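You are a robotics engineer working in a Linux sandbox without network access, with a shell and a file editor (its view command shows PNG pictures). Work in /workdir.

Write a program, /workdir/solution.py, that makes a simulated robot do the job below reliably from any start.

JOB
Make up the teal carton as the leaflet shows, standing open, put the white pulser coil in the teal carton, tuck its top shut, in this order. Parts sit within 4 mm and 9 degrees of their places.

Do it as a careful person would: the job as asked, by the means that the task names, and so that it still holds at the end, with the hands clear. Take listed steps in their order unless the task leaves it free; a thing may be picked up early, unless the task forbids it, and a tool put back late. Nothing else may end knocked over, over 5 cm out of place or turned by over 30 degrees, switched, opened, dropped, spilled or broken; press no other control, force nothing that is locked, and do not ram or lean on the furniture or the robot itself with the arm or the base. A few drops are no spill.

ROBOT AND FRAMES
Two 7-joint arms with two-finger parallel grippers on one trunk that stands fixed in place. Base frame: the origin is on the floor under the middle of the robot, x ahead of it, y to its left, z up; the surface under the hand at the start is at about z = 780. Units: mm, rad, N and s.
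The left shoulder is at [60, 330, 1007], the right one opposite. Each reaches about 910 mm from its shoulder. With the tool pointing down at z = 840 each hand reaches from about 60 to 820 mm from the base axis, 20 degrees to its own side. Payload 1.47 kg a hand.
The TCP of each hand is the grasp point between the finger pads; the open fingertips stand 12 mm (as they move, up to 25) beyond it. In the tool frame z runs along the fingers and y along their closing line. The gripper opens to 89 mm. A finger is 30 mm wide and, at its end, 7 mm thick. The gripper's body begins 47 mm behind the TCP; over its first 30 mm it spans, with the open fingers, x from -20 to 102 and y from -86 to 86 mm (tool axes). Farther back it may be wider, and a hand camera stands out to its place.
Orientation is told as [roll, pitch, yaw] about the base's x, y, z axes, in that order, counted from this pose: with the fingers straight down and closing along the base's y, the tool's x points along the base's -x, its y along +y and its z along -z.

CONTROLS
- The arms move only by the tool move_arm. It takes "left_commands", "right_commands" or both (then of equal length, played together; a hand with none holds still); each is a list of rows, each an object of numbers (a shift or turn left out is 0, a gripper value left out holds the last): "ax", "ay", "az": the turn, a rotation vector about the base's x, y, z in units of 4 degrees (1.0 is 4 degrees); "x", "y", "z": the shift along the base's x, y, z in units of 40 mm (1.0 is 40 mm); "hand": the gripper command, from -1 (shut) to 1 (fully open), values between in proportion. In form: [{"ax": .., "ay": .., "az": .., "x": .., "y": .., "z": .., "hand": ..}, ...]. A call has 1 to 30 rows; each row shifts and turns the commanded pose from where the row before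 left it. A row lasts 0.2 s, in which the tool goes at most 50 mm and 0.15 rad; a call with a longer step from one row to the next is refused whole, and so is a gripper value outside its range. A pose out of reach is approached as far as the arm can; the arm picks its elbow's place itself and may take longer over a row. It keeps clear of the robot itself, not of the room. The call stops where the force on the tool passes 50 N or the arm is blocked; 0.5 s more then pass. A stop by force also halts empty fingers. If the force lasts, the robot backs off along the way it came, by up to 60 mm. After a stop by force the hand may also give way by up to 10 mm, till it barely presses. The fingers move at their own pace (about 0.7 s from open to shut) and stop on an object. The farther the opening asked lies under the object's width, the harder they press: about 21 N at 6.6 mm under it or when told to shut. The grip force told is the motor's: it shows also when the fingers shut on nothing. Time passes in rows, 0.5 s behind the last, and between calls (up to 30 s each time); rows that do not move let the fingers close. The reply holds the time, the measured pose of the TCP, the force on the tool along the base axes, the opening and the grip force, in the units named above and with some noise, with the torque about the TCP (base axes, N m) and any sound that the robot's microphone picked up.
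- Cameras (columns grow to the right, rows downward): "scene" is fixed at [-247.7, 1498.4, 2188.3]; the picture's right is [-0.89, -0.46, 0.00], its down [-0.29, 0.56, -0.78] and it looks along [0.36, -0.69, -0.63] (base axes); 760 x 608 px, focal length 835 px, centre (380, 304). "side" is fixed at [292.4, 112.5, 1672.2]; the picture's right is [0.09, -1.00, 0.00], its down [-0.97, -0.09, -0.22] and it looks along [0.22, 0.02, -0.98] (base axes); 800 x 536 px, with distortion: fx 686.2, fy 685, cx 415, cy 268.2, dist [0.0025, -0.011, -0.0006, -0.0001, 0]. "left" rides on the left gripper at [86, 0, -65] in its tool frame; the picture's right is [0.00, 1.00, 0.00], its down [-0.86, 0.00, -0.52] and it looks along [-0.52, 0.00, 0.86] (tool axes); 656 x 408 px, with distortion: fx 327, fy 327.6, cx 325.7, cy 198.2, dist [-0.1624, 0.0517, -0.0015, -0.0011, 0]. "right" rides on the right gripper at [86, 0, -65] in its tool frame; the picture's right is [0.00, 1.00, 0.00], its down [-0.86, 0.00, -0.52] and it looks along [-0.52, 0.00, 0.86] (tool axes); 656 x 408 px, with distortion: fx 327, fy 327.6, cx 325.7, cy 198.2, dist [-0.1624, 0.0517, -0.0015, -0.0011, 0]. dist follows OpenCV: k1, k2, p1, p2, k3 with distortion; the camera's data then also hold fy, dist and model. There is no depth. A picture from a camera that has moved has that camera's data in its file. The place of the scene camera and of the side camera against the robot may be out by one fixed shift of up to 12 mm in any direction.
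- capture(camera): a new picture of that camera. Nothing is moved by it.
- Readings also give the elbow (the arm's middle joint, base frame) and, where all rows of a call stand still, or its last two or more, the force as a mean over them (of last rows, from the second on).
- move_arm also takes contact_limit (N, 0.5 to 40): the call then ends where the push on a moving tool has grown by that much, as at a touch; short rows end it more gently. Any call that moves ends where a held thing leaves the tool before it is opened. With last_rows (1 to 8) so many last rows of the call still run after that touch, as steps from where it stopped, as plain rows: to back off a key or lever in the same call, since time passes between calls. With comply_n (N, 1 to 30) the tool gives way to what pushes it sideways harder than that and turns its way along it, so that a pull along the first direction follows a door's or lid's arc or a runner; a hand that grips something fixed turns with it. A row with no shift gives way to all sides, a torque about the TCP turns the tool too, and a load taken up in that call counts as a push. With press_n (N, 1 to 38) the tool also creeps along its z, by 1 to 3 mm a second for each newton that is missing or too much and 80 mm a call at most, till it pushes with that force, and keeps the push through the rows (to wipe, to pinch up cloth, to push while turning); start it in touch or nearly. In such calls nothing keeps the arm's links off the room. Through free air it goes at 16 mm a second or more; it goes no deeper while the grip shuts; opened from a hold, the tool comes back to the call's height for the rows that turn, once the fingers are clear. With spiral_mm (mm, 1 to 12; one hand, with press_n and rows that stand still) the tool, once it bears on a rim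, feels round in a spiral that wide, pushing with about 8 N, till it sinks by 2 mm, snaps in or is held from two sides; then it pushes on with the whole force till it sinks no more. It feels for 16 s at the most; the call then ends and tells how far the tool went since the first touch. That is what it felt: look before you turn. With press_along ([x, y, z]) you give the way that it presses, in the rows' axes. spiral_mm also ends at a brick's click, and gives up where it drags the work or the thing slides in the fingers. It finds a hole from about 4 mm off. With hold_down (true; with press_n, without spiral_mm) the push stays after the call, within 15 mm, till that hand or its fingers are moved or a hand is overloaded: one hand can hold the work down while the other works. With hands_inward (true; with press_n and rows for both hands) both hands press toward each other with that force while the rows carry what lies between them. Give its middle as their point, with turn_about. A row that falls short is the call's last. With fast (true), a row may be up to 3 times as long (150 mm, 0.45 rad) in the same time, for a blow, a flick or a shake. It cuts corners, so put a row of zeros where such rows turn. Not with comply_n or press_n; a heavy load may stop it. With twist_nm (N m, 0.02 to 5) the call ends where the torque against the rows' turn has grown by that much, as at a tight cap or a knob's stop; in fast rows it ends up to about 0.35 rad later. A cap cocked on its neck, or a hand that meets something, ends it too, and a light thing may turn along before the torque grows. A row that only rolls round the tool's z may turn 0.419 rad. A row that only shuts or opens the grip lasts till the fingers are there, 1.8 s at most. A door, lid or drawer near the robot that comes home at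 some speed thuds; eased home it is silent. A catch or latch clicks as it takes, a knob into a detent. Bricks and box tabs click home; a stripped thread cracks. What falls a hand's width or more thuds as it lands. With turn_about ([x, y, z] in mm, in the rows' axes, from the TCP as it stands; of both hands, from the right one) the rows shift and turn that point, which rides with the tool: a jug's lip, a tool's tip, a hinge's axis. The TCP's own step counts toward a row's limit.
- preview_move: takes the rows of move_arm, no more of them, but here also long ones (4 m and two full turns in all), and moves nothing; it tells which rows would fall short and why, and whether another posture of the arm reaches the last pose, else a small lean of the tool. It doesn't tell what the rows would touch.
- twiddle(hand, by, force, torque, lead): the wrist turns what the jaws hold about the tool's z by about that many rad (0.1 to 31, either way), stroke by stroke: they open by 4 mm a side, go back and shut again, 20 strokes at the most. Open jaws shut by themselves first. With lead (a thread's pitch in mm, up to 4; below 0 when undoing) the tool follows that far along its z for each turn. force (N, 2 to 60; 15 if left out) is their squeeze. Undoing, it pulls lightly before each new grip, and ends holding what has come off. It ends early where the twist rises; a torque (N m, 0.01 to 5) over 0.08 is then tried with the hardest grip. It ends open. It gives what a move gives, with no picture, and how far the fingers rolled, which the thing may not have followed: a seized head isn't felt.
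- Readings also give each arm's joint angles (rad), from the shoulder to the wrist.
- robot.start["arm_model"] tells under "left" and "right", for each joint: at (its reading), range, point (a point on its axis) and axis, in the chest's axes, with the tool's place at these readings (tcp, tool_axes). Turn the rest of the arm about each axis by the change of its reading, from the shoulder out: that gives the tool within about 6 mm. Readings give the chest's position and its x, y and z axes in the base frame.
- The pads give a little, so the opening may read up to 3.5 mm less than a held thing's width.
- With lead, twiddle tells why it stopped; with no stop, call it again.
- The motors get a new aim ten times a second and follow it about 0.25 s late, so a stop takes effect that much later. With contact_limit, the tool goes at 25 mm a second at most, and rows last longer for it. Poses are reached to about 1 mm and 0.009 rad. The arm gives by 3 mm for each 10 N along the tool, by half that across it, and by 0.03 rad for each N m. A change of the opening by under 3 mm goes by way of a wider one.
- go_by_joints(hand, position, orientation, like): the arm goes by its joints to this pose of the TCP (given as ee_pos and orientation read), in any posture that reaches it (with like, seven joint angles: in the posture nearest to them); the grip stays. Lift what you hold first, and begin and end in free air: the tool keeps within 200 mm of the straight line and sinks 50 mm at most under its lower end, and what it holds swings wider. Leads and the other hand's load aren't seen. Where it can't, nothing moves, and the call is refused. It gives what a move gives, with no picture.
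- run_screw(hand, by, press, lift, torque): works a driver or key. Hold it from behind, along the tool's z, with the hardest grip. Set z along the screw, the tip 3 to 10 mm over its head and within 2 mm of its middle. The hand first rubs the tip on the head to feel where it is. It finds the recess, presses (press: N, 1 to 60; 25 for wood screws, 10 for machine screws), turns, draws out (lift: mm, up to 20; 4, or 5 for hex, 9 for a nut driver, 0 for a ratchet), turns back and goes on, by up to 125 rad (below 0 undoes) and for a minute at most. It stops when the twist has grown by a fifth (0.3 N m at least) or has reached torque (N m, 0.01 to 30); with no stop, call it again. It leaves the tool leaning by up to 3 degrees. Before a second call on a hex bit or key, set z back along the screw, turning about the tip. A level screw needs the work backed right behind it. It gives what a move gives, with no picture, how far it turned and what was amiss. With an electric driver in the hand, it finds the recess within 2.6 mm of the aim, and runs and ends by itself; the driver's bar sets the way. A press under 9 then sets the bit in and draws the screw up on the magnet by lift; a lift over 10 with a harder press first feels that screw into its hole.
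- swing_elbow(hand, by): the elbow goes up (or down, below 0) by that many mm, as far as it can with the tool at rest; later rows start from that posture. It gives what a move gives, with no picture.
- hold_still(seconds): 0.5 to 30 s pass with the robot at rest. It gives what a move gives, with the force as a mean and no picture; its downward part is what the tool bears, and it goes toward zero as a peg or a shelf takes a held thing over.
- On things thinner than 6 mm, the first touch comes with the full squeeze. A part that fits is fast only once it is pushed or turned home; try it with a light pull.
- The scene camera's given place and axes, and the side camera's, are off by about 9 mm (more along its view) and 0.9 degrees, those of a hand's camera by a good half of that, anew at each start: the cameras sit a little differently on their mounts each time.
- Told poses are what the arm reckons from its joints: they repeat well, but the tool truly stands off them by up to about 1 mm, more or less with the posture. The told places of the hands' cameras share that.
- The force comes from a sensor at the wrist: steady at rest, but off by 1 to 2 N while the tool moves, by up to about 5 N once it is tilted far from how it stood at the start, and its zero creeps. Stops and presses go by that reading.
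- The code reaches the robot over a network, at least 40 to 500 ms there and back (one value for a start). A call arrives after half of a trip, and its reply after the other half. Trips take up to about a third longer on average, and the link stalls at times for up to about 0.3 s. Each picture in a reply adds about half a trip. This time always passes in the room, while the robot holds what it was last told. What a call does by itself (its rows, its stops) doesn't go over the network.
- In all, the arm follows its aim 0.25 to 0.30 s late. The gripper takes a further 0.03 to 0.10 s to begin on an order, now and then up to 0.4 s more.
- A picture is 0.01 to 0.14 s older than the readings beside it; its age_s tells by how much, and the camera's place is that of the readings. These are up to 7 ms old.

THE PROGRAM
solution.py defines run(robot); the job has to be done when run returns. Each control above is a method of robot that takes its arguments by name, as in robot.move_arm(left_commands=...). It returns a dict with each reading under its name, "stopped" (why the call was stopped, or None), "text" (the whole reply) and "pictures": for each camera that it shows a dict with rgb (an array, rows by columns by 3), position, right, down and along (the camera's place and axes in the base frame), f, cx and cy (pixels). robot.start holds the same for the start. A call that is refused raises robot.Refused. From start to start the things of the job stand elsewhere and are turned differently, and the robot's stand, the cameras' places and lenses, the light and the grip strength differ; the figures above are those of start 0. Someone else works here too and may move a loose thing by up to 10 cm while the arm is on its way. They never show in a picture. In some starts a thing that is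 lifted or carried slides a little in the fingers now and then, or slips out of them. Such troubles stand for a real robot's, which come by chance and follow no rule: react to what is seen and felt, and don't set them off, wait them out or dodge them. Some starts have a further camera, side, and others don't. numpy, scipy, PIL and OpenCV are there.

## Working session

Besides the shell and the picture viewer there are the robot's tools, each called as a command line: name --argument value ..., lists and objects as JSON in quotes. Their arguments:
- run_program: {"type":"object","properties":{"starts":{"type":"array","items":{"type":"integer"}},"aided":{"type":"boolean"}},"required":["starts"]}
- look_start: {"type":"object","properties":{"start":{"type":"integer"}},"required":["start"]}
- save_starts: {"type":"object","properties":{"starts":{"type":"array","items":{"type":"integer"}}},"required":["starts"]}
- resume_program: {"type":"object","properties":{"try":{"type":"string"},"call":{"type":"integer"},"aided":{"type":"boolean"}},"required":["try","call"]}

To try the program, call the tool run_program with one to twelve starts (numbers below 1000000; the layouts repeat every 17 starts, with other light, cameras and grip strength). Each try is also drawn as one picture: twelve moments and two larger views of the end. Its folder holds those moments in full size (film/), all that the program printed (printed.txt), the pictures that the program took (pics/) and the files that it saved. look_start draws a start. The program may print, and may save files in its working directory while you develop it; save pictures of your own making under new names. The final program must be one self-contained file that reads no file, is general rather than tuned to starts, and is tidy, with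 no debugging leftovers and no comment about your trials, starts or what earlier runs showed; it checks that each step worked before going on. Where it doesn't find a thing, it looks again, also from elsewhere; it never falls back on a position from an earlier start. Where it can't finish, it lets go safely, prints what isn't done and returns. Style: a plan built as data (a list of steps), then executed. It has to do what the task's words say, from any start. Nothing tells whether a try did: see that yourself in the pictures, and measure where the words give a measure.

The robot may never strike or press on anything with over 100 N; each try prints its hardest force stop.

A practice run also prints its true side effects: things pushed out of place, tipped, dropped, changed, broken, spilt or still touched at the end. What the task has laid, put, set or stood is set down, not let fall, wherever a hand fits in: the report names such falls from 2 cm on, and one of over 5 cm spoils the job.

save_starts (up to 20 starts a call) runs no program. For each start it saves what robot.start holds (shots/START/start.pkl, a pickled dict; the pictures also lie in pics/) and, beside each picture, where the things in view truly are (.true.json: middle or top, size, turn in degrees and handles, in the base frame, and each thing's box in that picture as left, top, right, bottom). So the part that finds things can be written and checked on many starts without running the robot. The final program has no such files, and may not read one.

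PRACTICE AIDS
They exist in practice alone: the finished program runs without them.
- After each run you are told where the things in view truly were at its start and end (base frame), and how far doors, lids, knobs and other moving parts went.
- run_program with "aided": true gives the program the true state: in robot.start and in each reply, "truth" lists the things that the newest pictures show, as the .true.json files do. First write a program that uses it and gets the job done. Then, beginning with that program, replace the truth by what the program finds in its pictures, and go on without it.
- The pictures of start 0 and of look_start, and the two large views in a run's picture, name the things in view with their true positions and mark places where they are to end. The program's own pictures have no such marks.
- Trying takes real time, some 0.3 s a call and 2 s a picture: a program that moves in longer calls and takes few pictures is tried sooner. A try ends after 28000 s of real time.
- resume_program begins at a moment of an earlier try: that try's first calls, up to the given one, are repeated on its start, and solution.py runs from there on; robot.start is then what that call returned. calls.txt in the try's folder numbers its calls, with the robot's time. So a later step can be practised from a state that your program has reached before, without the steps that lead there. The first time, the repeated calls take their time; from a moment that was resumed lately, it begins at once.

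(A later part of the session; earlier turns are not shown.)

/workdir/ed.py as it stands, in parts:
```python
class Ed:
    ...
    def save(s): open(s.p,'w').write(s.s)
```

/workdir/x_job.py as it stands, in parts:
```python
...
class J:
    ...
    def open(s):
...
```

```bash
cd /workdir && cmp solution.py final_133.py && cmp solution.py runs/134_start123/solution.py && echo same; grep -n -i "truth\|pickle\|open(\|trial\|earlier run\|start [0-9]\|debug\|TODO" solution.py; grep -n "print(" solution.py; grep -n "^import\|^from" solution.py; python3 - <<'E'
import glob,numpy as np
from PIL import Image,ImageDraw
ims=[]
for d in sorted(glob.glob('runs/13[34]_start*')):
    im=Image.open(d+'/film.png').convert('RGB').crop((70,600,570,1000)).resize((400,320));ImageDraw.Draw(im).text((4,4),d[-3:],fill='yellow');ims.append(np.array(im))
ims+=[0*ims[0]]*(-len(ims)%4)
Image.fromarray(np.vstack([np.hstack(ims[i:i+4]) for i in range(0,len(ims),4)])).save('v/a.png')
E
```

```text
same
1765:            print(f"{name}: {setback}")
1770:                print("Not done:", ", ".join(n for n in names[names.index(reached):] if n not in done))
1773:    print("The coil is in the carton, and the carton is shut.")
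11:import re
12:from collections import Counter, namedtuple
13:from contextlib import suppress
14:from dataclasses import dataclass, replace
15:from itertools import chain, combinations, islice, product
17:import cv2
18:import numpy as np
19:from scipy.spatial import ConvexHull
20:from scipy.spatial.transform import Rotation
```

View /workdir/v/a.png

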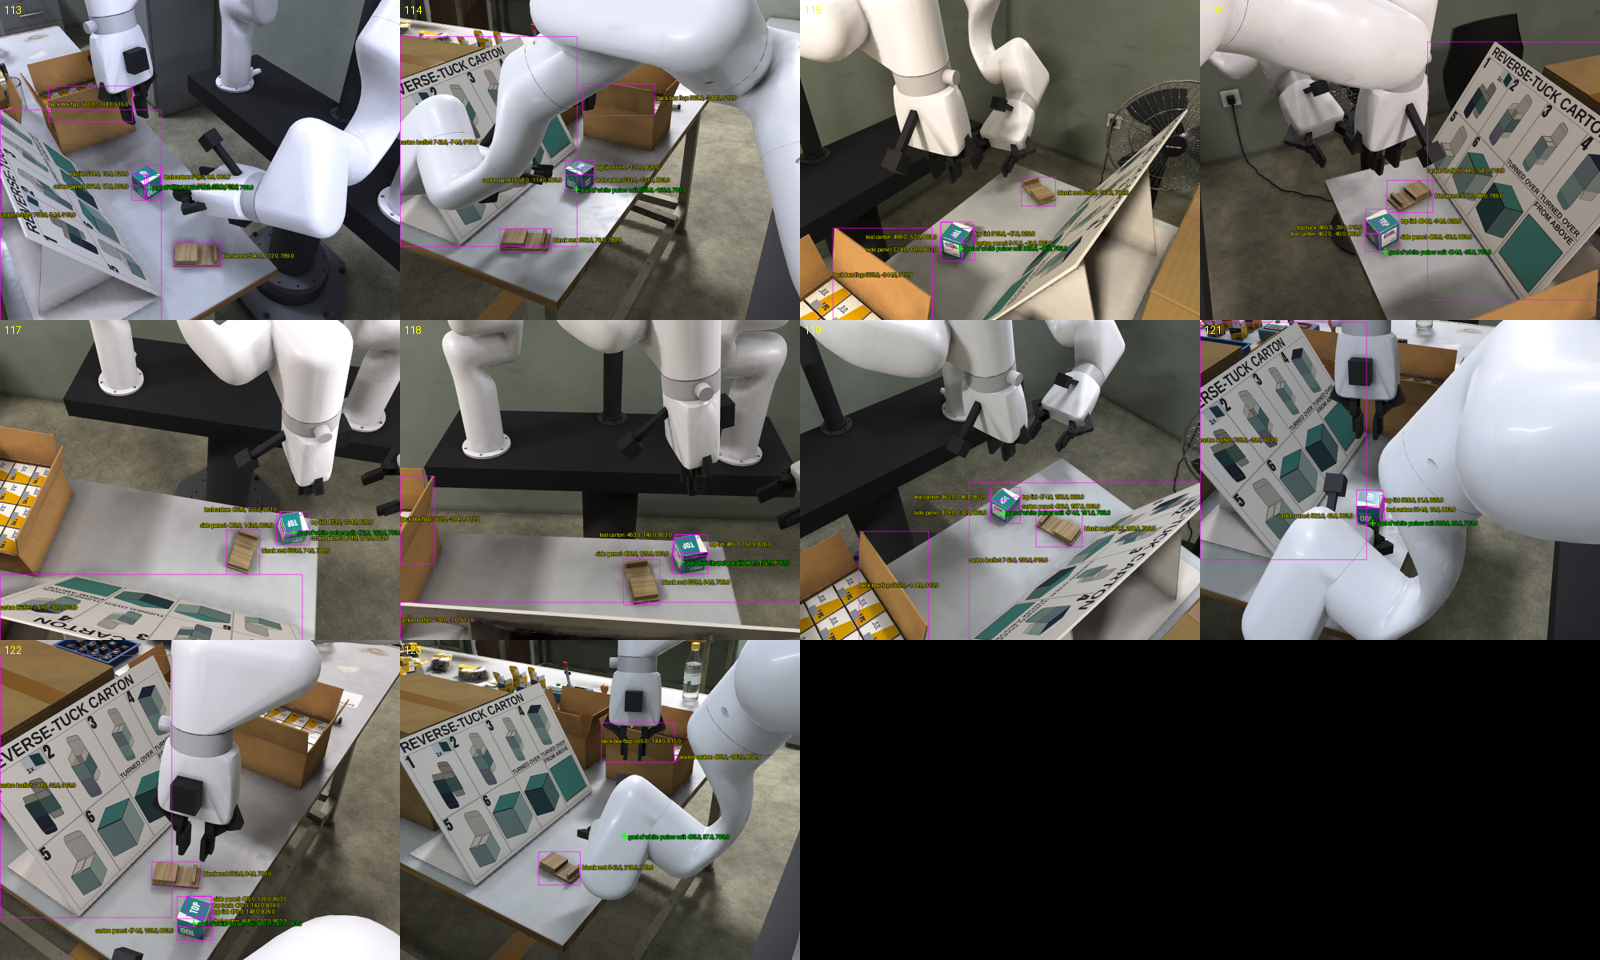

